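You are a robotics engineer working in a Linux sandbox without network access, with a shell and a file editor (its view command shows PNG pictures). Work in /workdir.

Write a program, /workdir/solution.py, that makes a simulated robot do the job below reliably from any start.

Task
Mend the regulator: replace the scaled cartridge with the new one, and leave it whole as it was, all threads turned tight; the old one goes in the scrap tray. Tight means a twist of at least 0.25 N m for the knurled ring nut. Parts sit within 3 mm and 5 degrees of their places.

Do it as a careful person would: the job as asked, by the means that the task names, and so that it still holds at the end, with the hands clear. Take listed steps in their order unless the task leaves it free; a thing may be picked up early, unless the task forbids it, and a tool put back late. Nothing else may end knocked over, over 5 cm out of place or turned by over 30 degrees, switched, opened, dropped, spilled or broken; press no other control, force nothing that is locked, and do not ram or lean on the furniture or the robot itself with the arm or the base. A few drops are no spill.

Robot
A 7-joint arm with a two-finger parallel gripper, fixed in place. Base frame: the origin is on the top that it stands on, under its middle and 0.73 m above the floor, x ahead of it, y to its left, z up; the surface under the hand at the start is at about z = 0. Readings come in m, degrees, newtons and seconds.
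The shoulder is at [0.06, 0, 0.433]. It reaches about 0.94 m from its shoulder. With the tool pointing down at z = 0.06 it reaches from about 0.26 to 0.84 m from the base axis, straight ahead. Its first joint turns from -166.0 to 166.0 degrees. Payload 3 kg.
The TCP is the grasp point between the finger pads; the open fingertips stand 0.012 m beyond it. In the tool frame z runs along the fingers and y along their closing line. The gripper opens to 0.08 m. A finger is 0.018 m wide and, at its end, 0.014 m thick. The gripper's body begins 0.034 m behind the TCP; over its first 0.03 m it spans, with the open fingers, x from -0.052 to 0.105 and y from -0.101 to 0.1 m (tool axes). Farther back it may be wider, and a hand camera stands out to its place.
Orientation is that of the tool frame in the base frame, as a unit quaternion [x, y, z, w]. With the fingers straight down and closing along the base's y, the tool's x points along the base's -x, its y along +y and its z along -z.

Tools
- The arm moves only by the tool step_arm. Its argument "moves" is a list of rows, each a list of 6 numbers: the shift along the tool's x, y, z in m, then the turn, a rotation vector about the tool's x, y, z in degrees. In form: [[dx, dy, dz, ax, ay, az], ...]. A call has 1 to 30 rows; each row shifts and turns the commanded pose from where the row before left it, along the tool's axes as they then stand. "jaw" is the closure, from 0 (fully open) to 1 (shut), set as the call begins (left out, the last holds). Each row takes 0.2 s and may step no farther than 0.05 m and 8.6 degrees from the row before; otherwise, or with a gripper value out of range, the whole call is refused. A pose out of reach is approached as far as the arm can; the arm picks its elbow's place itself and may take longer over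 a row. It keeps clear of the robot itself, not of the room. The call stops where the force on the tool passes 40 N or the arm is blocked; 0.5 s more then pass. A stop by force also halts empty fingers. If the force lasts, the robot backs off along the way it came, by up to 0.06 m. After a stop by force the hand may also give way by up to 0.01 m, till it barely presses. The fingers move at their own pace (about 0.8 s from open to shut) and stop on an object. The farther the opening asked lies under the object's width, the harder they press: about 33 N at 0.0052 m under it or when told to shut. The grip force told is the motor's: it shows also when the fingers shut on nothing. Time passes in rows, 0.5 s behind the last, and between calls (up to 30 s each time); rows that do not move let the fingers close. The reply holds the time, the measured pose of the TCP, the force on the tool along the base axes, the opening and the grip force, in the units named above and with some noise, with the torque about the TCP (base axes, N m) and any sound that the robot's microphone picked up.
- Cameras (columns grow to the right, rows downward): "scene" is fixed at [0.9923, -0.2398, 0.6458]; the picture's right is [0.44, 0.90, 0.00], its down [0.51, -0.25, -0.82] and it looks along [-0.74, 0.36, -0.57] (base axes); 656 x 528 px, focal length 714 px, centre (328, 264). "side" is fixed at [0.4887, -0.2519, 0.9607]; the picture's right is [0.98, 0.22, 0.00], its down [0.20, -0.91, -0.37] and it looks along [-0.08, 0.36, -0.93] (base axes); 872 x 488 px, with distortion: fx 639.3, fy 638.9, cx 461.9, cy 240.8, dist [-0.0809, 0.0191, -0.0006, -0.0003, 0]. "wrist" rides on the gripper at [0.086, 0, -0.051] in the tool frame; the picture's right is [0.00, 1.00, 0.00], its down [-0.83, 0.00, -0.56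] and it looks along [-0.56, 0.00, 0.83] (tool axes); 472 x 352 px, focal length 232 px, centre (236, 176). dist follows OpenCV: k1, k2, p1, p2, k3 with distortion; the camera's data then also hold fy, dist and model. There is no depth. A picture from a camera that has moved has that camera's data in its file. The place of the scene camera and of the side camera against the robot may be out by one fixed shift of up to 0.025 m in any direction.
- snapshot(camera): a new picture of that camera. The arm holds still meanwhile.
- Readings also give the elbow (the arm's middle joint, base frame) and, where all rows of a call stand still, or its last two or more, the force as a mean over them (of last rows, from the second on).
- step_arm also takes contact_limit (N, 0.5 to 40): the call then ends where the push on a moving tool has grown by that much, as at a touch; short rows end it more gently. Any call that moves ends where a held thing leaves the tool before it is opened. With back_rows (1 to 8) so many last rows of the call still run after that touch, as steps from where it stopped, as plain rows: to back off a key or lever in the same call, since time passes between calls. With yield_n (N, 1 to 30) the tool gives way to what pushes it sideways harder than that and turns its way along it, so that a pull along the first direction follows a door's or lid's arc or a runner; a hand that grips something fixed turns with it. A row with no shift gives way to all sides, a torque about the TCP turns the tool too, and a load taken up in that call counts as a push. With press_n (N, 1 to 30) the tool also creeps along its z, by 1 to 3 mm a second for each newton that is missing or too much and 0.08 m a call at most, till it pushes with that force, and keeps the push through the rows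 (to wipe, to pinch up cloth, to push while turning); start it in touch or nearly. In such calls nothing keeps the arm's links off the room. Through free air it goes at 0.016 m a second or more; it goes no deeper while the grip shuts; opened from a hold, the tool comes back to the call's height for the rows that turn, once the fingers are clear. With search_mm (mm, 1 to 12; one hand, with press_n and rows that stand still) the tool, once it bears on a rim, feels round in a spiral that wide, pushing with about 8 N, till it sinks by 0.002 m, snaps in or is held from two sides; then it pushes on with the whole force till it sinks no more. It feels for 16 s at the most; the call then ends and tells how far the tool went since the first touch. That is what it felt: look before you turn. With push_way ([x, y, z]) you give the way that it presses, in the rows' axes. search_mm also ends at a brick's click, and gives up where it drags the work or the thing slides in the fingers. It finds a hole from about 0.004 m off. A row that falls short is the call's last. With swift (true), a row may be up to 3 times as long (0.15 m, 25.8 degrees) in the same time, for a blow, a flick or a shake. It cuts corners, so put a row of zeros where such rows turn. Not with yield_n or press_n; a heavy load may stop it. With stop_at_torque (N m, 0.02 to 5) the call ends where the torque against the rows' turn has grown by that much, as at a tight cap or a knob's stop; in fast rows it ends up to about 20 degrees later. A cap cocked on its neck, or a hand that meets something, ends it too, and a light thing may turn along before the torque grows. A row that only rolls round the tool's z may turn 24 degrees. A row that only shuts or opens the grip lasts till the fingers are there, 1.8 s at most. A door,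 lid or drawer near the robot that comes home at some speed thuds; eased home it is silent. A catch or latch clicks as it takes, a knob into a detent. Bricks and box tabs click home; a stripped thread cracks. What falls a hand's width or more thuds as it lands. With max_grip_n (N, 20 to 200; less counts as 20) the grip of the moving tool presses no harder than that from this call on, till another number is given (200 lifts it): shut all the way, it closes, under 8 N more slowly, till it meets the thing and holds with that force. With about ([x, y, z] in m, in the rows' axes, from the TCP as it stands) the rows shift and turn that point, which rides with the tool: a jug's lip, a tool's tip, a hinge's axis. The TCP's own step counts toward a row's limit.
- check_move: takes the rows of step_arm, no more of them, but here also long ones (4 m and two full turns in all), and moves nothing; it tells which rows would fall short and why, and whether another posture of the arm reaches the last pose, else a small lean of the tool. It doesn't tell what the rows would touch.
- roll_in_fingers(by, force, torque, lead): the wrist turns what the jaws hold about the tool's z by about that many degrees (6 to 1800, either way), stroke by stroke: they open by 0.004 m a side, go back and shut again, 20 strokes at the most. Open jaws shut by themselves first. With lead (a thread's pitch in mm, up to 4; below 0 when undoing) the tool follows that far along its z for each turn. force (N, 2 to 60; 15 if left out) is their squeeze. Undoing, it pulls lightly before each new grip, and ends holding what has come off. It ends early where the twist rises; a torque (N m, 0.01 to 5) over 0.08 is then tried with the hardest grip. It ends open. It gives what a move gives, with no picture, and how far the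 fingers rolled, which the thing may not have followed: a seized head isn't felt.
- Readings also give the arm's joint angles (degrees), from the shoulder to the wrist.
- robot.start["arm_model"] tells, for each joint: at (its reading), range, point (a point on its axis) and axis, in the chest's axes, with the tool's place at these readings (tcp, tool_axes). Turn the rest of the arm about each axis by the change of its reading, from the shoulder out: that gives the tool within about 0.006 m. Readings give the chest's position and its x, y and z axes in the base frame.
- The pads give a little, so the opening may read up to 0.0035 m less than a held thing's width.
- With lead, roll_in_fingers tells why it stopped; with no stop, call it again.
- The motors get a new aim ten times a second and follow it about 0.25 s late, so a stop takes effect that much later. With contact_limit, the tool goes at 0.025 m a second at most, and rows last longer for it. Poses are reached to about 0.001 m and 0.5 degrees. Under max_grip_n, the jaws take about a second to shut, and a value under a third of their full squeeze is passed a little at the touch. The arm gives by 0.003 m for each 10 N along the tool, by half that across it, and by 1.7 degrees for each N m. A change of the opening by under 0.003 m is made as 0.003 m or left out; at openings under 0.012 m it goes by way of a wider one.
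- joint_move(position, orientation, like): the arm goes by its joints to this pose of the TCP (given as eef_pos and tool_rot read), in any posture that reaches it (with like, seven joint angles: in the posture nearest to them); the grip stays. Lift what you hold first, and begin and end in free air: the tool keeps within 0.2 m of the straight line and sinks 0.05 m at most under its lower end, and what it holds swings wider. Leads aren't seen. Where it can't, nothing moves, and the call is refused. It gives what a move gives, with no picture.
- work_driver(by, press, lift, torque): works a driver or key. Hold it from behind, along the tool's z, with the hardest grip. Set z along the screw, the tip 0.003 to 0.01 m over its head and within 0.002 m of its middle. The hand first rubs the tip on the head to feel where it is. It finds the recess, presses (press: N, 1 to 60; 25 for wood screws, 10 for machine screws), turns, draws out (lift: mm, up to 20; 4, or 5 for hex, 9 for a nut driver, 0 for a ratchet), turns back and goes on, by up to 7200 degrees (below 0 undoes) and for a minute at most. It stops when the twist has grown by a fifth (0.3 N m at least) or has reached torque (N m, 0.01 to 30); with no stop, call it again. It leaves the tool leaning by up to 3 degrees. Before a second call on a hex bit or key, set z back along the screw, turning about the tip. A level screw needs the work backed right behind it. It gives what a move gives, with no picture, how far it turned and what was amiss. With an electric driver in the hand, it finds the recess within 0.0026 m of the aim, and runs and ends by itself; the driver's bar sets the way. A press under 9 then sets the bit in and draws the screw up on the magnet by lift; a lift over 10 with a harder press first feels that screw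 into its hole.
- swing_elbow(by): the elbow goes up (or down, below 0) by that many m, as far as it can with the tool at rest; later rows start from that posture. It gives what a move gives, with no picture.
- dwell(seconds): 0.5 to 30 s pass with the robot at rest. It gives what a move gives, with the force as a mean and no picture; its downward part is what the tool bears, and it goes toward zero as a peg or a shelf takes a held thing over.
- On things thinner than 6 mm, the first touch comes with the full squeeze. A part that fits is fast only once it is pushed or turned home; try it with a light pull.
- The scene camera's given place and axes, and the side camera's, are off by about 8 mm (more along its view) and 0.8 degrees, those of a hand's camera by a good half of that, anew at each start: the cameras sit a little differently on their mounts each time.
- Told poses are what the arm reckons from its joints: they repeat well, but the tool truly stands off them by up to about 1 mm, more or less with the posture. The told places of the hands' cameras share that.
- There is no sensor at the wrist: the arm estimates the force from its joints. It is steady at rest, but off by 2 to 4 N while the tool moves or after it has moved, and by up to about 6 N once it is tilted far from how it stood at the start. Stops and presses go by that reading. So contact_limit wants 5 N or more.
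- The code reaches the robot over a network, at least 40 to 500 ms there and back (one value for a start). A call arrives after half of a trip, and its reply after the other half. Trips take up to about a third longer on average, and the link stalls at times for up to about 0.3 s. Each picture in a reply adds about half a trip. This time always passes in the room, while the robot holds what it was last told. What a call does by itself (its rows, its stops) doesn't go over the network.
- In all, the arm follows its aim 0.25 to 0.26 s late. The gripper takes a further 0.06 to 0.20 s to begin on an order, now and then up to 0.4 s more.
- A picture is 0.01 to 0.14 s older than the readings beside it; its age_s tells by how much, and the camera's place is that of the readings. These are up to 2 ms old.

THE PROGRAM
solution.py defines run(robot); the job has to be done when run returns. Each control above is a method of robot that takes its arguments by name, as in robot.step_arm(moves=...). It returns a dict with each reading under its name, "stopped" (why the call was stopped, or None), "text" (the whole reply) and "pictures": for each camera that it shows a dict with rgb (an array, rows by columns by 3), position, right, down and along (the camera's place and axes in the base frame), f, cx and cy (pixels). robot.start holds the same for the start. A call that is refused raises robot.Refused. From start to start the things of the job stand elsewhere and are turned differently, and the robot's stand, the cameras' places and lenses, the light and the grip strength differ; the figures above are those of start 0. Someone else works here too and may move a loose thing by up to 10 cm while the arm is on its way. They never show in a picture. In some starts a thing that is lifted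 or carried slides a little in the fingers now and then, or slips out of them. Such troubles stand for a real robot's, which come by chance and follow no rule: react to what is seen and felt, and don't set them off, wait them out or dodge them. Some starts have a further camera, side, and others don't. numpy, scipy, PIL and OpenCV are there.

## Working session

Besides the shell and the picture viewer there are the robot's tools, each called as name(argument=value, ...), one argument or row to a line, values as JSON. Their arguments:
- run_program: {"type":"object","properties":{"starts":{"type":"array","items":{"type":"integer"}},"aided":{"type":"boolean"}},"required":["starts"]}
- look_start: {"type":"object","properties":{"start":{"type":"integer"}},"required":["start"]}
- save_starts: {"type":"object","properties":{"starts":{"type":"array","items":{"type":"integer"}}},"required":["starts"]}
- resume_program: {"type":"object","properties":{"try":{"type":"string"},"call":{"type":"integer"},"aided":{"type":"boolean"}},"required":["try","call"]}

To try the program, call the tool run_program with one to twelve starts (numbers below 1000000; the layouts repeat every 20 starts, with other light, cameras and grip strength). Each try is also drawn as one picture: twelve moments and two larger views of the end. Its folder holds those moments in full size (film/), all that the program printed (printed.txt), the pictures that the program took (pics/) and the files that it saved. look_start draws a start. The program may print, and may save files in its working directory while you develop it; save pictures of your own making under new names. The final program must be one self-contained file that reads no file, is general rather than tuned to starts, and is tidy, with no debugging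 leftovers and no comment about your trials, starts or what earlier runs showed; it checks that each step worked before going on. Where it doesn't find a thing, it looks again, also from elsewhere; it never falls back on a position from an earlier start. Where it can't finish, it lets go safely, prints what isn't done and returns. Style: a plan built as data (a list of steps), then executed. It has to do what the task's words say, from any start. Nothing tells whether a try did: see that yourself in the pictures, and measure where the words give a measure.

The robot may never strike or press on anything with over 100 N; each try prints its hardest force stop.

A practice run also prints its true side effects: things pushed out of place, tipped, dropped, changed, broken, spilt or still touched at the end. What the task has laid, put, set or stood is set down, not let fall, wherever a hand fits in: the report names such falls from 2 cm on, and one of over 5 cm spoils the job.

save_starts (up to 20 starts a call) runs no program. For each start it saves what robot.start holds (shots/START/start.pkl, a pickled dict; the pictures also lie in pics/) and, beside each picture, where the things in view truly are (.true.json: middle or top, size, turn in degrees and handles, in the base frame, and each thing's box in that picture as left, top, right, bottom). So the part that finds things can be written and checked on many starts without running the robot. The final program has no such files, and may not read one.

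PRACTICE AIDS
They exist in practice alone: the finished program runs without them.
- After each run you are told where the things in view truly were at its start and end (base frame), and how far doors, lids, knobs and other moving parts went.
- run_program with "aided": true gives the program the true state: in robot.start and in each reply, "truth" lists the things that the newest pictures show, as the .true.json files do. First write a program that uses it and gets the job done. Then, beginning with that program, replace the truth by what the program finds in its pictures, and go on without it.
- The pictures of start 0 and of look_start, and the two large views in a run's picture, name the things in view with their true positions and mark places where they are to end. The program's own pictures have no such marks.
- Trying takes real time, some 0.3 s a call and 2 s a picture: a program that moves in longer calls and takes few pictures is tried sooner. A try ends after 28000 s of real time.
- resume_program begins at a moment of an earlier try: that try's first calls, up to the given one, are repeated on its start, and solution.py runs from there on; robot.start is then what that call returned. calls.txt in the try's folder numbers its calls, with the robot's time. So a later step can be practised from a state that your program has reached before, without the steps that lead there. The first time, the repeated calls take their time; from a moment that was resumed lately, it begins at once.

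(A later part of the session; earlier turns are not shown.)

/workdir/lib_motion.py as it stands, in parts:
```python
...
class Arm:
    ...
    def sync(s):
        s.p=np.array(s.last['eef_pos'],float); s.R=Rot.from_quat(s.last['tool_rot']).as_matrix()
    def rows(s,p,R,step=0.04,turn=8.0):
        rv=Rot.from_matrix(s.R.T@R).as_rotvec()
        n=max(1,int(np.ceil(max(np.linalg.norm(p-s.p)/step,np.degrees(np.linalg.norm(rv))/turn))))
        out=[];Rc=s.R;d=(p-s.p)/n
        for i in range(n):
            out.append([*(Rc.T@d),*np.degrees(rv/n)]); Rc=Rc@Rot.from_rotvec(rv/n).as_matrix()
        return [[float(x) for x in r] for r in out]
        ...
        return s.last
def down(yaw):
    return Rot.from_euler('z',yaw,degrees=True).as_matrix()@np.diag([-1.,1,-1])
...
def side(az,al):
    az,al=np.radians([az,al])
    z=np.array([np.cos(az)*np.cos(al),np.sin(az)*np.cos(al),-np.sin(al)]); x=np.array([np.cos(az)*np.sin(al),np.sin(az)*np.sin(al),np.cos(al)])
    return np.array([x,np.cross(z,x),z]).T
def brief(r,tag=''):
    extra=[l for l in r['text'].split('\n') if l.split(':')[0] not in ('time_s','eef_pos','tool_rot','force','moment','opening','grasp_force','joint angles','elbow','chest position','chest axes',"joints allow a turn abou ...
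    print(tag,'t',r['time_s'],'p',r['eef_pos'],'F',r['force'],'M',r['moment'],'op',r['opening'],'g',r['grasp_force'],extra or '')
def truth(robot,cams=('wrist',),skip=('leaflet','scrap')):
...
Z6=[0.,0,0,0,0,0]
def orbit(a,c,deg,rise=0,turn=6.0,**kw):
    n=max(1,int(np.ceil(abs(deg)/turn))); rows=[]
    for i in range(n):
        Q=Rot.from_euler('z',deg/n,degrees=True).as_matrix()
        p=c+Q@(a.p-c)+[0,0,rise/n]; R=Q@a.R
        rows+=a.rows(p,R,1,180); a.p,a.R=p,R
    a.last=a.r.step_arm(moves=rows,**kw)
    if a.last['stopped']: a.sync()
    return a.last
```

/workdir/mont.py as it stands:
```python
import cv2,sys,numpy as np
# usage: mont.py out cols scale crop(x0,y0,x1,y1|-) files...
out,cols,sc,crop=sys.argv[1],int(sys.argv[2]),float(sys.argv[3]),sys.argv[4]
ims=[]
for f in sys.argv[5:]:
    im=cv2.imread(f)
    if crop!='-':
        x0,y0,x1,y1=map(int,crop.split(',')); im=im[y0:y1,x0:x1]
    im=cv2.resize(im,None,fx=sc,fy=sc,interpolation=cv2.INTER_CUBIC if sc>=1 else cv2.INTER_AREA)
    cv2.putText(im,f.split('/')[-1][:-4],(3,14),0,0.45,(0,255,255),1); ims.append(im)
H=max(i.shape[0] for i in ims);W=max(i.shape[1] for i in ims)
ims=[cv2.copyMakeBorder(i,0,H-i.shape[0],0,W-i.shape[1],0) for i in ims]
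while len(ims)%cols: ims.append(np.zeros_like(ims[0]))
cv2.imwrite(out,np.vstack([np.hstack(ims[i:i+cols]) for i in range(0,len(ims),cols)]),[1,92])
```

run_program(
  starts=[0],
)

```text
start 0: the program ran to its end; ended at 45 s after 21 calls; force stops 0; side effects: none; picture: runs/009_start0/film.png
truly, at the start (base frame, m): new cartridge middle [0.608, 0.185, 0.039], turned -19.0 degrees; regulator bonnet middle [0.5, 0.055, 0.124], turned 0.0 degrees; knurled ring nut middle [0.5, 0.055, 0.08], turned 0.0 degrees; scrap top [0.237, 0.132, 0.004], turned 16.0 degrees; regulator leaflet middle [0.255, 0.358, 0.133], turned 2.0 degrees
truly, at the end (base frame, m): new cartridge middle [0.608, 0.185, 0.039], turned -19.0 degrees; regulator bonnet middle [0.5, 0.055, 0.124], turned 0.0 degrees; knurled ring nut middle [0.5, 0.055, 0.08], turned 0.0 degrees; scrap top [0.237, 0.132, 0.004], turned 16.0 degrees; scrap tray middle [0.237, 0.132, 0.015], turned 16.0 degrees; regulator leaflet middle [0.255, 0.358, 0.133], turned 2.0 degrees
 0.23] [-0.5, 2.6, -0.7] [-0.39, 0.0, 0.02] None
b [-0.2 -0.4 -0.2] [-0.08  0.24 -0.16] [-0.1, 0.7, 0.8] [-0.18, 0.02, 0.06] None
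c [-0.6 -0.6 -0.2] [-0.2  -0.17 -0.35] [-0.4, 0.8, 0.0] [-0.19, -0.05, -0.25] None
jaw [-0.7 -0.6 -0.1] [-0.04  0.29 -0.21] [-0.2, 0.9, -0.1] [-0.18, -0.05, -0.23] None
fw [-0.  -0.8  0.1] [-0.11 -0.15  0.12] [-1.7, -0.3, -0.7] [-0.13, 0.07, -0.26] None
jaw [-0.  -0.7 -0. ] [-0.05 -0.07 -0.01] [-1.7, 0.0, -0.8] [-0.14, 0.07, -0.24] None
bw [-1.1 -1.1 -0.4] [ 0.29  0.34 -0.28] [0.3, 0.5, 0.6] [-0.15, 0.15, -0.24] None
jaw [-0.8 -1.  -0.2] [ 0.23  0.31 -0.2 ] [0.2, 0.9, 0.8] [-0.18, 0.14, -0.27] None
fw [-0.3 -0.9 -0.5] [-0.03  0.26  0.04] [-1.1, 0.7, -0.1] [-0.17, 0.07, -0.17] None
jaw [-0.4 -1.6 -0.4] [-0.03  0.26  0.04] [-1.0, 0.6, -0.8] [-0.11, 0.15, -0.18] None
bw [-0.7 -1.3 -0.5] [-0.23  0.38 -0.05] [0.4, 1.6, 0.9] [-0.19, 0.15, -0.31] None
jaw [-0.7 -1.6  0.5] [-0.15  0.44  0.08] [0.4, 2.0, 0.5] [-0.19, 0.14, -0.37] None
fw [ 0.5 -2.3 -0. ] [0.11 0.31 0.39] [-0.3, -0.1, -1.2] [-0.16, 0.18, -0.13] None
jaw [ 0.4 -2.3 -0.1] [0.04 0.34 0.3 ] [-0.4, -0.3, -1.1] [-0.15, 0.17, -0.15] None
bw [-0.2 -2.5 -0.6] [-0.05  0.21  0.06] [-0.5, 2.2, 2.0] [-0.37, 0.18, -0.39] None
d [ 0.3 -2.3  0.1] [0.08 0.41 0.16] [0.5, 1.1, -0.9] [-0.25, 0.15, -0.07] None
e [-1.7 -3.   0.3] [-0.    0.16  0.08] [-0.1, 0.3, 0.0] [-0.01, -0.05, 0.06] None
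e [-1.5 -2.8  1. ] [0.08 0.24 0.16] [0.5, 0.3, -0.1] [-0.06, -0.06, 0.01] None
 t 40.2 p [0.3385, -0.0728, 0.021] F [0.5, 0.3, -0.1] M [-0.06, -0.06, 0.01] op 0.072 g 0.0 
e [-1.1 -2.2  0.9] [0.08 0.24 0.08] [1.1, -0.1, -1.6] [-0.07, 0.04, -0.12] None
 t 41.1 p [0.3389, -0.0722, 0.1009] F [1.1, -0.1, -1.6] M [-0.07, 0.04, -0.12] op 0.072 g 0.1 
e [-0.8 -2.4  0.4] [-0.24  0.24  0.16] [0.0, 0.3, -2.0] [-0.05, 0.08, -0.21] None
 t 43.7 p [0.3392, -0.0724, 0.2004] F [0.0, 0.3, -2.0] M [-0.05, 0.08, -0.21] op 0.072 g 0.0 
e [-46.2 -37.2  -1.1] [ 0.16  0.   -0.  ] [-0.1, -0.9, -0.1] [0.04, -0.11, -0.03] None
 t 45.3 p [0.4538, 0.0178, 0.1989] F [-0.1, -0.9, -0.1] M [0.04, -0.11, -0.03] op 0.072 g 0.0 ['out of reach, approached as far as the arm can: row 5 (row 5: joint 5, 6 at its end (1 is at the shoulder); short by 0.024 m and 1.0 degrees)']
dict_keys(['stopped', 'text', 'time_s', 'eef_pos', 'tool_rot', 'force', 'moment', 'opening', 'grasp_force', 'joint angles', 'elbow', 'out of reach, approached as far as the arm can', "joints allow a turn about the tool's z of", 'chest position', 'chest axes', 'pictures'])
```

```bash
cd /workdir; sed -n 168,185p runs/008_start0/calls.txt
```

```text
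168 241.4 s step_arm
169 242.8 s step_arm
170 242.8 s snapshot
171 244.8 s step_arm
172 246.2 s step_arm
173 247.5 s step_arm
174 248.7 s step_arm
175 248.7 s snapshot
176 249.9 s step_arm
177 250.0 s snapshot
178 253.2 s step_arm
179 254.8 s step_arm
180 255.8 s step_arm
181 255.8 s snapshot
182 256.9 s step_arm
183 256.9 s snapshot
184 257.9 s step_arm
185 258.9 s step_arm
```

```bash
cd /workdir
python3 - <<'E'
s=open('lib_motion.py').read()
i=s.index('    def rows(s'); j=s.index('def down(')
s=s[:i]+'''    def row(s,p,R):
        d=(s.R.T@(p-s.p)).round(4); rv=np.degrees(Rot.from_matrix(s.R.T@R).as_rotvec()).round(1)
        s.p=s.p+s.R@d; s.R=s.R@Rot.from_rotvec(np.radians(rv)).as_matrix()
        return [float(x) for x in (*d,*rv)]
    def follow(s,poses,**kw):
        for i in range(0,len(poses),30):
            p0=s.p
            s.last=s.r.step_arm(moves=[s.row(*q) for q in poses[i:i+30]],**kw)
            if 'out of reach' in s.last['text']: print('SHORT',s.last['joint angles']); s.sync(); break
            if s.last['stopped']:
                d=s.p-p0
                if "row's line" in s.last['text'] and 'stop_at_torque' not in kw:
                    s.p=p0+d*((np.array(s.last['eef_pos'])-p0)@d)/(d@d)
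                else: s.sync()
                break
        return s.last
    def go(s,p,R=None,step=0.04,turn=8.0,**kw):
        p=np.array(p,float); R=s.R if R is None else R
        rv=Rot.from_matrix(s.R.T@R).as_rotvec()
        n=max(1,int(np.ceil(max(np.linalg.norm(p-s.p)/step,np.degrees(np.linalg.norm(rv))/turn))))
        return s.follow([(s.p+(p-s.p)*k/n,s.R@Rot.from_rotvec(rv*k/n).as_matrix()) for k in range(1,n+1)],**kw)
'''+s[j:]
i=s.index('def orbit')
s=s[:i]+'''def orbit(a,c,deg,rise=0,turn=6.0,**kw):
    n=max(1,int(np.ceil(abs(deg)/turn))); poses=[]
    for i in range(1,n+1):
        Q=Rot.from_euler('z',deg*i/n,degrees=True).as_matrix()
        poses.append((c+Q@(a.p-c)+[0,0,rise*i/n],Q@a.R))
    return a.follow(poses,**kw)
def tr(robot,*names,cams=('wrist',)):
    out={}
    for cam in cams:
        for t in robot.snapshot(camera=cam)['truth']: out[t['name']]=t
    for n,t in out.items():
        if any(k in n for k in names): print('     ',n,t['centre'],t['yaw'],t['tilt'],t['foot_top_z'])
def jaw(w): return 1-w/0.08
'''
s=s.replace("extra or '')","[e[:70] for e in extra if 'mean' not in e and 'so far' not in e] or '')")
open('lib_motion.py','w').write(s)
E
cat lib_motion.py > solution.py; cat >> solution.py <<'E'
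def run(robot):
    a=Arm(robot)
    c=np.array([0.5,0.055,0.089])
    a.go([0.5,-0.05,0.3],down(0))
    a.go([0.5,-0.05,0.25],down(-90))
    R=side(60,30)
    a.go(c-R[:,2]*0.08,R)
    brief(a.go(c-R[:,2]*0.005,contact_limit=6),'in')
    for k in range(13):
        robot.step_arm(moves=[Z6],jaw=1.0)
        r=orbit(a,c,90,rise=0.0)
        if k%4==0: brief(r); tr(robot,'nut')
        r=robot.step_arm(moves=[Z6],jaw=0.1)
        r=orbit(a,c,-90,turn=8)
        if r['stopped']: brief(r); break
    brief(a.go(c+R[:,2]*0.01,contact_limit=5),'deeper')
    a.go(c-R[:,2]*0.08,jaw=0.0)
    a.go([0.5,-0.03,0.25]); a.go([0.5,0.055,0.25],down(-90)); a.go([0.5,0.055,0.25],down(0))
    parts=[('bonnet',0.087,0.138,(0.68,-0.09),0.105),('button',0.128,0.143,(0.42,-0.09),0.02),('steel spring',0.094,0.122,(0.48,-0.09),0.03),('seat',0.082,0.1005,(0.54,-0.09),0.04),('slip',0.078,0.0915,(0.60,-0.09),0.045),('scaled',0.035,0.103,(0.6,-0.17),0.06)]
    for name,foot,z,(x,y),lift in parts:
        a.go([0.5,0.055,0.2])
        a.go([0.5,0.055,z+0.02]);
        a.go([0.5,0.055,z],contact_limit=6)
        brief(robot.step_arm(moves=[Z6],jaw=1.0),name)
        brief(a.go([0.5,0.055,z+0.02],step=0.004)); 
        a.go([0.5,0.055,z+lift],step=0.01); tr(robot,name)
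        a.go([x,y,z+lift]); a.go([x,y,z-foot+0.005],step=0.02); 
        a.go([x,y,z-foot-0.001],contact_limit=6)
        robot.step_arm(moves=[Z6],jaw=0.0); tr(robot,name)
        a.go([x,y,0.10]); robot.snapshot(camera='wrist'); a.go([x,y,0.2])
    a.go([0.5,0.055,0.2]); a.go([0.5,0.055,0.1]); robot.snapshot(camera='wrist'); a.go([0.54,0.055,0.12]); robot.snapshot(camera='wrist')
    a.go([0.608,0.185,0.15]);a.go([0.608,0.185,0.1]); robot.snapshot(camera='wrist'); a.go([0.608,0.185,0.068]); robot.snapshot(camera='wrist')
    a.go([0.57,0.185,0.068]); robot.snapshot(camera='wrist');  a.go([0.608,0.185,0.068])
E
```

```text
(no output)
```

run_program(
  starts=[0],
  aided=true,
)

```text
start 0: the program ran to its end; ended at 261 s after 168 calls; force stops 0; side effects: none; picture: runs/010_start0/film.png
truly, at the start (base frame, m): new cartridge middle [0.608, 0.185, 0.039], turned -19.0 degrees; regulator bonnet middle [0.5, 0.055, 0.124], turned 0.0 degrees; knurled ring nut middle [0.5, 0.055, 0.08], turned 0.0 degrees; scrap top [0.237, 0.132, 0.004], turned 16.0 degrees; regulator leaflet middle [0.255, 0.358, 0.133], turned 2.0 degrees
truly, at the end (base frame, m): new cartridge middle [0.608, 0.185, 0.039], turned -19.0 degrees; spring seat middle [0.541, -0.09, 0.009], turned 0.0 degrees; steel spring middle [0.48, -0.09, 0.02], turned 0.0 degrees; spring button middle [0.42, -0.09, 0.009], turned 0.0 degrees; regulator bonnet middle [0.68, -0.09, 0.037], turned 0.0 degrees; knurled ring nut middle [0.68, -0.091, 0.017], turned 93.0 degrees; scaled cartridge middle [0.5, 0.055, 0.074], turned -5.0 degrees; scrap top [0.237, 0.132, 0.004], turned 16.0 degrees; scrap tray middle [0.237, 0.132, 0.015], turned 16.0 degrees; regulator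 leaflet middle [0.255, 0.358, 0.133], turned 2.0 degrees
064, 0.097]
 t 57.1 p [0.5039, 0.053, 0.0919] F [3.3, 1.5, -1.1] M [-0.11, 0.08, -0.14] op 0.0553 g 33.0 
      knurled ring nut [0.5, 0.055, 0.083] 91.0 0 [0.066, 0.099]
 t 96.0 p [0.5039, 0.0529, 0.0919] F [3.3, 1.9, -0.5] M [0.01, -0.05, -0.18] op 0.0553 g 32.0 
      knurled ring nut [0.5, 0.055, 0.085] 92.0 0 [0.068, 0.101]
 t 135.7 p [0.5038, 0.0524, 0.0913] F [-1.4, 0.1, -1.2] M [-0.11, 0.03, -0.24] op 0.0553 g 33.4 
      knurled ring nut [0.5, 0.055, 0.086] 92.0 0 [0.07, 0.103]
deeper t 141.0 p [0.5018, 0.0583, 0.0871] F [-0.8, 0.7, 0.8] M [-0.27, -0.07, -0.29] op 0.0722 g 0.2 ['stopped in row 1: the force on the tool changed by as much as was aske']
bonnet t 154.1 p [0.4996, 0.0556, 0.1376] F [0.9, 1.4, 0.6] M [-0.16, 0.1, 0.11] op 0.037 g 32.8 
 t 155.8 p [0.4991, 0.0552, 0.1576] F [0.5, -0.2, -4.5] M [-0.05, 0.05, -0.18] op 0.037 g 32.7 
      regulator bonnet [0.5, 0.055, 0.229] 0.0 0 [0.192, 0.266]
      regulator bonnet [0.68, -0.09, 0.037] 0.0 0 [0.0, 0.074]
button t 172.7 p [0.4992, 0.0556, 0.143] F [0.7, 0.0, 0.2] M [-0.03, 0.02, 0.06] op 0.026 g 32.8 
 t 174.4 p [0.4993, 0.0552, 0.1627] F [0.6, 0.0, -2.7] M [-0.08, 0.0, -0.15] op 0.026 g 33.2 
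      spring button [0.5, 0.055, 0.156] 0.0 0 [0.148, 0.165]
      spring button [0.42, -0.09, 0.009] 0.0 0 [0.0, 0.017]
steel spring t 189.3 p [0.4993, 0.0552, 0.122] F [-0.3, 0.7, 1.6] M [-0.11, 0.02, 0.04] op 0.025 g 33.3 
 t 190.9 p [0.5003, 0.0555, 0.1419] F [0.1, 0.5, -2.3] M [-0.14, 0.02, -0.18] op 0.025 g 32.9 
      steel spring [0.5, 0.055, 0.143] 0.0 0 [0.123, 0.164]
      steel spring [0.48, -0.09, 0.02] 0.0 0 [0.0, 0.04]
seat t 204.7 p [0.4991, 0.0551, 0.1002] F [0.4, -0.1, -0.1] M [-0.05, 0.01, -0.02] op 0.029 g 33.4 
 t 206.3 p [0.4998, 0.0552, 0.1205] F [0.4, 0.4, -3.4] M [-0.07, 0.04, -0.2] op 0.029 g 33.0 
      spring seat [0.5, 0.055, 0.13] 0.0 0 [0.122, 0.139]
      spring seat [0.541, -0.09, 0.009] 0.0 0 [0.0, 0.017]
slip t 222.5 p [0.4993, 0.0556, 0.091] F [0.3, 0.6, 1.3] M [-0.19, -0.08, 0.04] op 0.046 g 32.5 
 t 224.1 p [0.4993, 0.0558, 0.1117] F [-0.5, 0.6, -3.0] M [-0.08, -0.08, -0.17] op 0.046 g 32.7 
      slip ring [0.501, 0.055, 0.128] 0.0 0 [0.123, 0.132]
      slip ring [0.601, -0.09, 0.005] 0.0 0 [0.0, 0.009]
scaled t 239.2 p [0.4997, 0.0553, 0.1025] F [0.7, 0.3, 0.0] M [-0.09, -0.05, 0.07] op 0.0112 g 32.7 
 t 241.0 p [0.4995, 0.055, 0.123] F [0.7, 0.6, -2.1] M [-0.13, 0.07, -0.12] op 0.0112 g 33.3 
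      scaled cartridge [0.5, 0.055, 0.074] -5.0 0 [0.035, 0.112]
```

```bash
cd /workdir; head -12 runs/010_start0/printed.txt; tail -1 runs/010_start0/calls.txt; P=runs/010_start0/pics; python3 mont.py v/a.jpg 4 1.6 96,60,376,340 $(ls $P/*wrist.png | tail -8)
```

```text
in t 11.6 p [0.4974, 0.0516, 0.0916] F [-0.4, 0.6, 2.0] M [-0.4, 0.06, -0.17] op 0.08 g 0.0 
 t 16.9 p [0.504, 0.0528, 0.0922] F [1.1, 1.7, 1.0] M [-0.04, -0.04, -0.19] op 0.0553 g 33.0 
      knurled ring nut [0.5, 0.055, 0.081] 90.0 0 [0.064, 0.097]
 t 57.1 p [0.5039, 0.053, 0.0919] F [3.3, 1.5, -1.1] M [-0.11, 0.08, -0.14] op 0.0553 g 33.0 
      knurled ring nut [0.5, 0.055, 0.083] 91.0 0 [0.066, 0.099]
 t 96.0 p [0.5039, 0.0529, 0.0919] F [3.3, 1.9, -0.5] M [0.01, -0.05, -0.18] op 0.0553 g 32.0 
      knurled ring nut [0.5, 0.055, 0.085] 92.0 0 [0.068, 0.101]
 t 135.7 p [0.5038, 0.0524, 0.0913] F [-1.4, 0.1, -1.2] M [-0.11, 0.03, -0.24] op 0.0553 g 33.4 
      knurled ring nut [0.5, 0.055, 0.086] 92.0 0 [0.07, 0.103]
deeper t 141.0 p [0.5018, 0.0583, 0.0871] F [-0.8, 0.7, 0.8] M [-0.27, -0.07, -0.29] op 0.0722 g 0.2 ['stopped in row 1: the force on the tool changed by as much as was aske']
bonnet t 154.1 p [0.4996, 0.0556, 0.1376] F [0.9, 1.4, 0.6] M [-0.16, 0.1, 0.11] op 0.037 g 32.8 
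 t 155.8 p [0.4991, 0.0552, 0.1576] F [0.5, -0.2, -4.5] M [-0.05, 0.05, -0.18] op 0.037 g 32.7 
168 261.1 s step_arm
```

View /workdir/v/a.jpg

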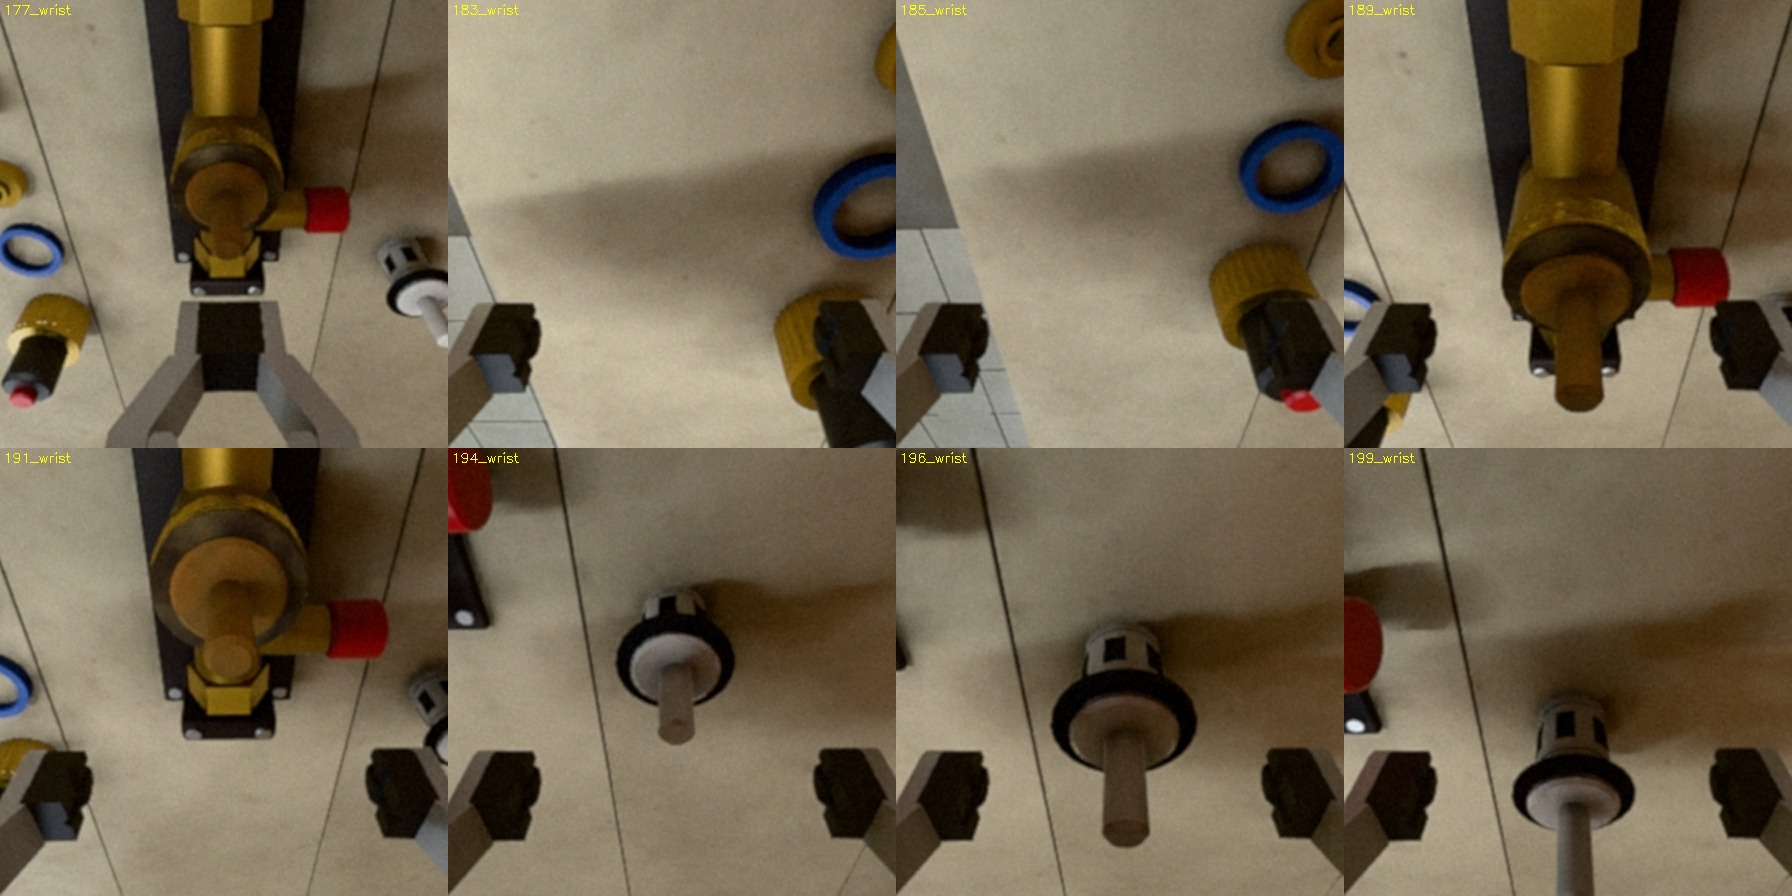

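```bash
cd /workdir
grep -n -E " 2(3[5-9]|4[0-4])\.[0-9] s" runs/010_start0/calls.txt; cat lib_motion.py > solution.py; cat >> solution.py <<'E'
def run(robot):
    a=Arm(robot); brief(a.last)
    brief(a.go([0.5,0.055,0.098],contact_limit=6))
    brief(robot.step_arm(moves=[Z6],jaw=1.0),'grip')
    for k in range(12):
        brief(a.go(a.p+[0,0,0.002 if k<6 else 0.01],step=0.002)); tr(robot,'scaled')
E
```

```text
141:141 235.1 s step_arm
142:142 236.1 s step_arm
143:143 237.4 s step_arm
144:144 239.2 s step_arm
145:145 241.0 s step_arm
146:146 242.1 s step_arm
147:147 242.1 s snapshot
148:148 244.9 s step_arm
```

resume_program(
  try="010_start0",
  call=143,
  aided=true,
)

```text
start 0: the program ran to its end; ended at 257 s after 26 calls; force stops 0; side effects: none; picture: runs/011_start0/film.png
truly, at the start (base frame, m): new cartridge middle [0.608, 0.185, 0.039], turned -19.0 degrees; regulator bonnet middle [0.5, 0.055, 0.124], turned 0.0 degrees; knurled ring nut middle [0.5, 0.055, 0.08], turned 0.0 degrees; scrap top [0.237, 0.132, 0.004], turned 16.0 degrees; regulator leaflet middle [0.255, 0.358, 0.133], turned 2.0 degrees
truly, at the end (base frame, m): new cartridge middle [0.608, 0.185, 0.039], turned -19.0 degrees; slip ring middle [0.601, -0.09, 0.005], turned 0.0 degrees; spring seat middle [0.541, -0.09, 0.009], turned 0.0 degrees; steel spring middle [0.48, -0.09, 0.02], turned 0.0 degrees; spring button middle [0.42, -0.09, 0.009], turned 0.0 degrees; regulator bonnet middle [0.68, -0.09, 0.037], turned 0.0 degrees; knurled ring nut middle [0.68, -0.091, 0.017], turned 93.0 degrees; scaled cartridge middle [0.5, 0.056, 0.074], turned -1.0 degrees; scrap top [0.237, 0.132, 0.004], turned 16.0 degrees; scrap tray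 middle [0.237, 0.132, 0.015], turned 16.0 degrees; regulator leaflet middle [0.255, 0.358, 0.133], turned 2.0 degrees
 t 237.4 p [0.4995, 0.055, 0.1029] F [0.5, 0.1, 0.3] M [-0.1, -0.05, 0.08] op 0.08 g 0.1 
 t 238.2 p [0.5005, 0.0555, 0.0982] F [-0.7, -0.6, 0.0] M [-0.03, -0.2, 0.04] op 0.08 g 0.2 
grip t 240.0 p [0.5005, 0.0553, 0.0982] F [-0.7, -0.6, 0.1] M [-0.04, -0.19, 0.04] op 0.0112 g 33.7 
 t 240.9 p [0.5005, 0.0554, 0.0999] F [-0.4, -0.6, -1.5] M [-0.03, -0.13, -0.03] op 0.0112 g 33.1 
      scaled cartridge [0.501, 0.055, 0.075] 0.0 0 [0.037, 0.114]
 t 242.0 p [0.5005, 0.0555, 0.1018] F [-0.1, 0.2, -2.1] M [-0.13, -0.07, -0.06] op 0.0112 g 33.2 
      scaled cartridge [0.501, 0.055, 0.077] 0.0 0 [0.039, 0.116]
 t 243.1 p [0.5004, 0.0555, 0.1042] F [0.2, -0.1, -2.5] M [-0.12, -0.05, -0.12] op 0.0112 g 33.2 
      scaled cartridge [0.501, 0.055, 0.08] 0.0 0 [0.041, 0.118]
 t 244.2 p [0.5005, 0.0553, 0.1061] F [-0.3, 0.1, -2.7] M [-0.07, -0.09, -0.15] op 0.0112 g 32.9 
      scaled cartridge [0.501, 0.055, 0.081] 0.0 0 [0.043, 0.12]
 t 245.2 p [0.5004, 0.0553, 0.1078] F [0.2, 0.7, -2.8] M [-0.13, -0.07, -0.15] op 0.0112 g 33.1 
      scaled cartridge [0.501, 0.055, 0.083] 0.0 0 [0.045, 0.122]
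 t 246.3 p [0.5005, 0.0553, 0.1097] F [1.0, 0.7, -3.1] M [-0.13, -0.02, -0.14] op 0.0112 g 33.3 
      scaled cartridge [0.501, 0.055, 0.085] 0.0 0 [0.046, 0.123]
 t 248.0 p [0.5, 0.0554, 0.1202] F [1.2, 0.0, -3.1] M [-0.01, 0.01, -0.09] op 0.0112 g 33.6 
      scaled cartridge [0.5, 0.055, 0.095] 0.0 0 [0.057, 0.134]
 t 249.3 p [0.5006, 0.0552, 0.1266] F [0.8, -0.3, -2.6] M [-0.03, -0.02, -0.11] op 0.0 g 16.9 ['stopped in row 5: the held thing left the tool; the commanded pose is ']
      scaled cartridge [0.5, 0.056, 0.074] -1.0 0 [0.035, 0.112]
 t 251.2 p [0.5004, 0.0554, 0.1368] F [1.1, 0.4, -2.1] M [-0.19, 0.0, -0.17] op 0.0 g 16.8 
      scaled cartridge [0.5, 0.056, 0.074] -1.0 0 [0.035, 0.112]
 t 253.0 p [0.5005, 0.0547, 0.1468] F [0.5, 0.6, -2.6] M [-0.14, 0.0, -0.23] op 0.0 g 17.3 
      scaled cartridge [0.5, 0.056, 0.074] -1.0 0 [0.035, 0.112]
 t 254.9 p [0.5008, 0.0557, 0.1563] F [-0.4, 0.7, -2.0] M [-0.09, -0.13, -0.24] op 0.0 g 16.8 
      scaled cartridge [0.5, 0.056, 0.074] -1.0 0 [0.035, 0.112]
 t 256.8 p [0.5007, 0.0556, 0.1666] F [0.8, 1.0, -2.0] M [-0.13, 0.04, -0.21] op 0.0 g 17.2 
      scaled cartridge [0.5, 0.056, 0.074] -1.0 0 [0.035, 0.112]
```

```bash
cd /workdir; tail -2 runs/011_start0/calls.txt; cat lib_motion.py > solution.py; cat >> solution.py <<'E'
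def run(robot):
    a=Arm(robot); a.R=down(0)
    for k in range(3):
        a.go([0.5,0.055,0.13],jaw=0.4)
        a.go([0.5,0.055,0.100],contact_limit=6)
        brief(robot.step_arm(moves=[Z6],jaw=1.0),'grip')
        r=a.go([0.5,0.055,0.16],step=0.005); brief(r); tr(robot,'scaled')
        if r['opening']>0.005: break
    else: return
    x,y=0.6,-0.17
    a.go([x,y,0.16]); a.go([x,y,0.07],step=0.02); brief(a.go([x,y,0.063],contact_limit=6))
    robot.step_arm(moves=[Z6],jaw=0.0); tr(robot,'scaled')
    a.go([x,y,0.10]); robot.snapshot(camera='wrist'); a.go([x,y,0.2])
    a.go([0.5,0.055,0.2]); a.go([0.5,0.055,0.1]); robot.snapshot(camera='wrist'); a.go([0.54,0.055,0.12]); robot.snapshot(camera='wrist')
    a.go([0.608,0.185,0.15]);a.go([0.608,0.185,0.065],step=0.02)
    brief(robot.step_arm(moves=[Z6],jaw=1.0),'grip new')
    brief(a.go([0.608,0.185,0.16],step=0.01)); tr(robot,'new')
    a.go([0.5,0.055,0.16]); a.go([0.5,0.055,0.145]); tr(robot,'new')
    brief(a.go([0.5,0.055,0.096],contact_limit=8)); tr(robot,'new')
    robot.step_arm(moves=[Z6],jaw=0.0); tr(robot,'new')
    a.go([0.5,0.055,0.16])
E
```

```text
168 256.8 s step_arm
169 256.8 s snapshot
```

resume_program(
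  try="011_start0",
  call=168,
  aided=true,
)

```text
start 0: the program ran to its end; ended at 279 s after 15 calls; force stops 0; side effects: pv scaled was dropped, not set down; picture: runs/012_start0/film.png
truly, at the start (base frame, m): new cartridge middle [0.608, 0.185, 0.039], turned -19.0 degrees; regulator bonnet middle [0.5, 0.055, 0.124], turned 0.0 degrees; knurled ring nut middle [0.5, 0.055, 0.08], turned 0.0 degrees; scrap top [0.237, 0.132, 0.004], turned 16.0 degrees; regulator leaflet middle [0.255, 0.358, 0.133], turned 2.0 degrees
truly, at the end (base frame, m): new cartridge middle [0.608, 0.185, 0.039], turned -19.0 degrees; slip ring middle [0.601, -0.09, 0.005], turned 0.0 degrees; spring seat middle [0.541, -0.09, 0.009], turned 0.0 degrees; steel spring middle [0.48, -0.09, 0.02], turned 0.0 degrees; spring button middle [0.42, -0.09, 0.009], turned 0.0 degrees; regulator bonnet middle [0.68, -0.09, 0.037], turned 0.0 degrees; knurled ring nut middle [0.68, -0.091, 0.017], turned 93.0 degrees; scaled cartridge middle [0.519, 0.174, 0.023], turned -179.0 degrees; scrap top [0.237, 0.132, 0.004], turned 16.0 degrees; scrap tray middle [0.237, 0.132, 0.015], turned 16.0 degrees; regulator leaflet middle [0.255, 0.358, 0.133], turned 2.0 degrees
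grip t 261.7 p [0.4998, 0.0544, 0.1] F [0.7, 1.2, -0.5] M [-0.16, 0.03, 0.02] op 0.0 g 24.8 
 t 264.7 p [0.5, 0.0548, 0.1604] F [-0.2, 0.4, -2.7] M [-0.12, -0.09, -0.19] op 0.0 g 25.1 
      scaled cartridge [0.519, 0.174, 0.023] -179.0 78 [-0.014, 0.06]
grip t 269.0 p [0.4998, 0.0546, 0.1] F [-0.2, 0.9, 1.3] M [-0.2, -0.06, 0.04] op 0.0 g 24.8 
 t 272.0 p [0.5001, 0.0545, 0.1599] F [1.1, 0.5, -2.6] M [-0.18, 0.07, -0.19] op 0.0 g 24.3 
      scaled cartridge [0.519, 0.174, 0.023] -179.0 78 [-0.014, 0.06]
grip t 276.3 p [0.5003, 0.055, 0.1003] F [0.6, -0.2, 0.0] M [-0.08, 0.11, -0.02] op 0.0 g 25.5 
 t 279.3 p [0.4999, 0.0543, 0.1599] F [0.5, 0.6, -2.5] M [-0.16, 0.04, -0.18] op 0.0 g 26.6 
      scaled cartridge [0.519, 0.174, 0.023] -179.0 78 [-0.014, 0.06]
```

```bash
cd /workdir; ls runs/012_start0/film runs/012_start0/pics; sed -n 166,175p runs/012_start0/calls.txt; python3 -c "
import cv2; im=cv2.imread('runs/012_start0/film.png'); print(im.shape)"
```

```text
runs/012_start0/film:
00_236s.png
01_236s.png
02_250s.png
03_250s.png
04_250s.png
05_265s.png
06_265s.png
07_279s.png
08_279s.png
09_279s.png
10_279s.png
11_279s.png

runs/012_start0/pics:
208_wrist.json
208_wrist.png
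213_wrist.json
213_wrist.png
219_wrist.json
219_wrist.png
166 255.5 s step_arm
167 255.5 s snapshot
168 257.4 s step_arm
169 258.6 s step_arm
170 260.4 s step_arm
171 261.7 s step_arm
172 264.7 s step_arm
173 264.8 s snapshot
174 266.1 s step_arm
175 267.9 s step_arm
(1000, 1280, 3)
```

View /workdir/runs/012_start0/film.png

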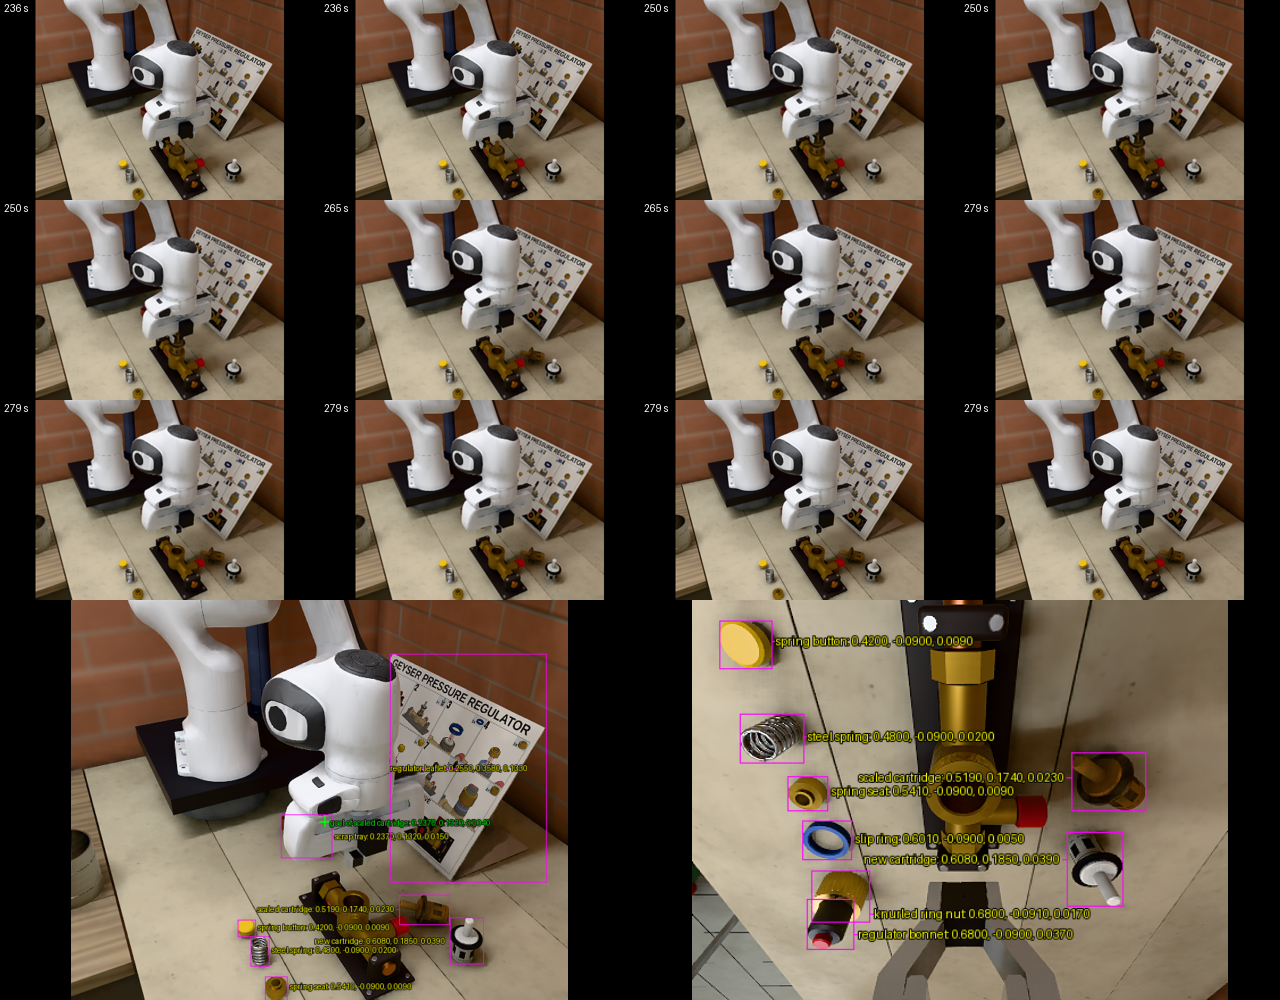

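```bash
cd /workdir
cat lib_motion.py > solution.py; cat >> solution.py <<'E'
def run(robot):
    a=Arm(robot); brief(a.last)
    x,y=0.72,0.0
    a.go([x,y,0.16],down(0)); a.go([x,y,0.07],step=0.02); brief(a.go([x,y,0.062],contact_limit=6))
    robot.step_arm(moves=[Z6],jaw=0.0); tr(robot,'scaled')
    a.go([x,y,0.10]); robot.snapshot(camera='wrist'); a.go([x,y,0.2])
    a.go([0.5,0.055,0.2]); a.go([0.5,0.055,0.1]); robot.snapshot(camera='wrist'); a.go([0.54,0.055,0.12]); robot.snapshot(camera='wrist')
    a.go([0.608,0.185,0.15]);a.go([0.608,0.185,0.065],step=0.02)
    brief(robot.step_arm(moves=[Z6],jaw=1.0),'grip new')
    brief(a.go([0.608,0.185,0.16],step=0.01)); tr(robot,'new')
    a.go([0.5,0.055,0.16]); a.go([0.5,0.055,0.145]); tr(robot,'new')
    brief(a.go([0.5,0.055,0.096],contact_limit=8)); tr(robot,'new')
    robot.step_arm(moves=[Z6],jaw=0.0); tr(robot,'new')
    a.go([0.5,0.055,0.16])
    parts=[('bonnet',0.087,0.138,(0.68,-0.09),0.105),('button',0.128,0.143,(0.42,-0.09),0.012),('steel spring',0.094,0.122,(0.48,-0.09),0.025),('seat',0.082,0.1005,(0.541,-0.09),0.035),('slip',0.078,0.0915,(0.601,-0.09),0.04)]
    for name,foot,z,(x,y),lift in parts[::-1]:
        a.go([x,y,0.2]); a.go([x,y,z-foot+0.01]); a.go([x,y,z-foot],contact_limit=6)
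        robot.step_arm(moves=[Z6],jaw=1.0)
        a.go([x,y,z+lift+0.01],step=0.02); a.go([0.5,0.055,z+lift+0.01]); a.go([0.5,0.055,z+lift]); tr(robot,name)
        brief(a.go([0.5,0.055,z-0.003],contact_limit=8),name); 
        robot.step_arm(moves=[Z6],jaw=0.0); tr(robot,name,'nut' if name=='bonnet' else name)
        a.go([0.5,0.055,0.2])
E
```

```text
(no output)
```

resume_program(
  try="012_start0",
  call=168,
  aided=true,
)

```text
start 0: the program ran to its end; ended at 360 s after 86 calls; force stops 0; side effects: none; picture: runs/013_start0/film.png
truly, at the start (base frame, m): new cartridge middle [0.608, 0.185, 0.039], turned -19.0 degrees; regulator bonnet middle [0.5, 0.055, 0.124], turned 0.0 degrees; knurled ring nut middle [0.5, 0.055, 0.08], turned 0.0 degrees; scrap top [0.237, 0.132, 0.004], turned 16.0 degrees; regulator leaflet middle [0.255, 0.358, 0.133], turned 2.0 degrees
truly, at the end (base frame, m): new cartridge middle [0.5, 0.055, 0.074], turned -23.0 degrees; slip ring middle [0.501, 0.055, 0.083], turned -1.0 degrees; spring seat middle [0.5, 0.055, 0.091], turned 0.0 degrees; steel spring middle [0.5, 0.055, 0.114], turned 0.0 degrees; spring button middle [0.5, 0.055, 0.137], turned 0.0 degrees; regulator bonnet middle [0.5, 0.054, 0.124], turned 0.0 degrees; knurled ring nut middle [0.5, 0.055, 0.086], turned 92.0 degrees; scaled cartridge middle [0.72, 0.0, 0.039], turned 0.0 degrees; scrap top [0.237, 0.132, 0.004], turned 16.0 degrees; scrap tray middle [0.237, 0.132, 0.015], turned 16.0 degrees; regulator leaflet middle [0.255, 0.358, 0.133], turned 2.0 degrees
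 t 257.4 p [0.5003, 0.0556, 0.1697] F [0.8, -0.2, -3.1] M [-0.07, -0.01, -0.17] op 0.0112 g 32.7 
 t 262.0 p [0.7198, 0.0009, 0.0633] F [0.8, 0.4, -0.2] M [-0.06, 0.06, 0.06] op 0.0112 g 33.0 ['stopped in row 1: the force on the tool changed by as much as was aske']
      scaled cartridge [0.72, 0.0, 0.039] 0.0 0 [0.0, 0.077]
grip new t 274.3 p [0.6077, 0.1852, 0.0652] F [1.5, 0.8, -0.9] M [-0.11, 0.15, 0.04] op 0.0112 g 32.9 
 t 276.9 p [0.6075, 0.1849, 0.1602] F [-0.1, 0.3, -3.4] M [-0.02, -0.05, -0.13] op 0.0112 g 33.3 
      new cartridge [0.608, 0.184, 0.134] -19.0 0 [0.095, 0.172]
      new cartridge [0.501, 0.054, 0.119] -19.0 0 [0.081, 0.158]
 t 280.7 p [0.4997, 0.0548, 0.1367] F [0.4, -0.3, -2.3] M [0.04, 0.04, -0.07] op 0.0112 g 33.3 ['stopped in row 1: the force on the tool changed by as much as was aske']
      new cartridge [0.501, 0.054, 0.11] -19.0 0 [0.072, 0.149]
      new cartridge [0.5, 0.055, 0.074] -22.0 0 [0.035, 0.112]
      slip ring [0.499, 0.055, 0.123] 0.0 0 [0.118, 0.127]
slip t 296.0 p [0.5001, 0.0547, 0.0907] F [1.5, 1.3, 0.9] M [-0.07, 0.13, 0.08] op 0.046 g 32.7 ['stopped in row 2: the force on the tool changed by as much as was aske']
      slip ring [0.499, 0.054, 0.083] 0.0 0 [0.078, 0.087]
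      spring seat [0.499, 0.054, 0.126] 0.0 0 [0.117, 0.134]
seat t 310.6 p [0.5005, 0.0546, 0.1005] F [0.6, 0.5, 0.4] M [-0.11, 0.09, 0.12] op 0.029 g 33.0 ['stopped in row 1: the force on the tool changed by as much as was aske']
      spring seat [0.5, 0.054, 0.091] 0.0 0 [0.082, 0.099]
      steel spring [0.5, 0.055, 0.139] 0.0 0 [0.119, 0.159]
steel spring t 324.6 p [0.5, 0.0547, 0.1214] F [0.4, 0.2, 0.4] M [-0.12, 0.11, -0.04] op 0.025 g 32.8 ['stopped in row 1: the force on the tool changed by as much as was aske']
      steel spring [0.5, 0.054, 0.114] 0.0 0 [0.094, 0.134]
      spring button [0.499, 0.054, 0.149] 0.0 0 [0.14, 0.157]
button t 338.4 p [0.5002, 0.0549, 0.1426] F [0.1, 0.6, 0.8] M [-0.13, 0.03, 0.02] op 0.026 g 33.5 ['stopped in row 1: the force on the tool changed by as much as was aske']
      spring button [0.499, 0.055, 0.137] 0.0 0 [0.128, 0.145]
      regulator bonnet [0.5, 0.054, 0.23] 0.0 0 [0.193, 0.267]
bonnet t 357.3 p [0.5004, 0.0545, 0.1369] F [0.1, 0.5, 0.2] M [-0.26, -0.04, 0.02] op 0.037 g 32.6 ['stopped in row 3: the force on the tool changed by as much as was aske']
      regulator bonnet [0.5, 0.054, 0.124] 0.0 0 [0.087, 0.161]
      knurled ring nut [0.5, 0.055, 0.086] 92.0 0 [0.07, 0.103]
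```

```bash
cd /workdir
tail -1 runs/013_start0/calls.txt; cat lib_motion.py > solution.py; cat >> solution.py <<'E'
def run(robot):
    a=Arm(robot)
    c=np.array([0.5,0.055,0.090])
    a.go([0.5,-0.05,0.25],down(0))
    a.go([0.5,-0.05,0.25],down(-90))
    R=side(150,30)
    a.go(c-R[:,2]*0.08,R)
    brief(a.go(c-R[:,2]*0.004,contact_limit=6),'in')
    for k in range(14):
        r0=robot.step_arm(moves=[Z6],jaw=1.0)
        r=orbit(a,c,-90,rise=-0.0005,turn=4,stop_at_torque=0.5)
        print(k,r0['moment'][2],r['moment'][2],r['force'],r['stopped'])
        tr(robot,'nut')
        if r['stopped']: print(r['text']); break
        r=robot.step_arm(moves=[Z6],jaw=0.1)
        r=orbit(a,c,90,turn=8,rise=0.0005)
E
```

```text
254 359.6 s step_arm
```

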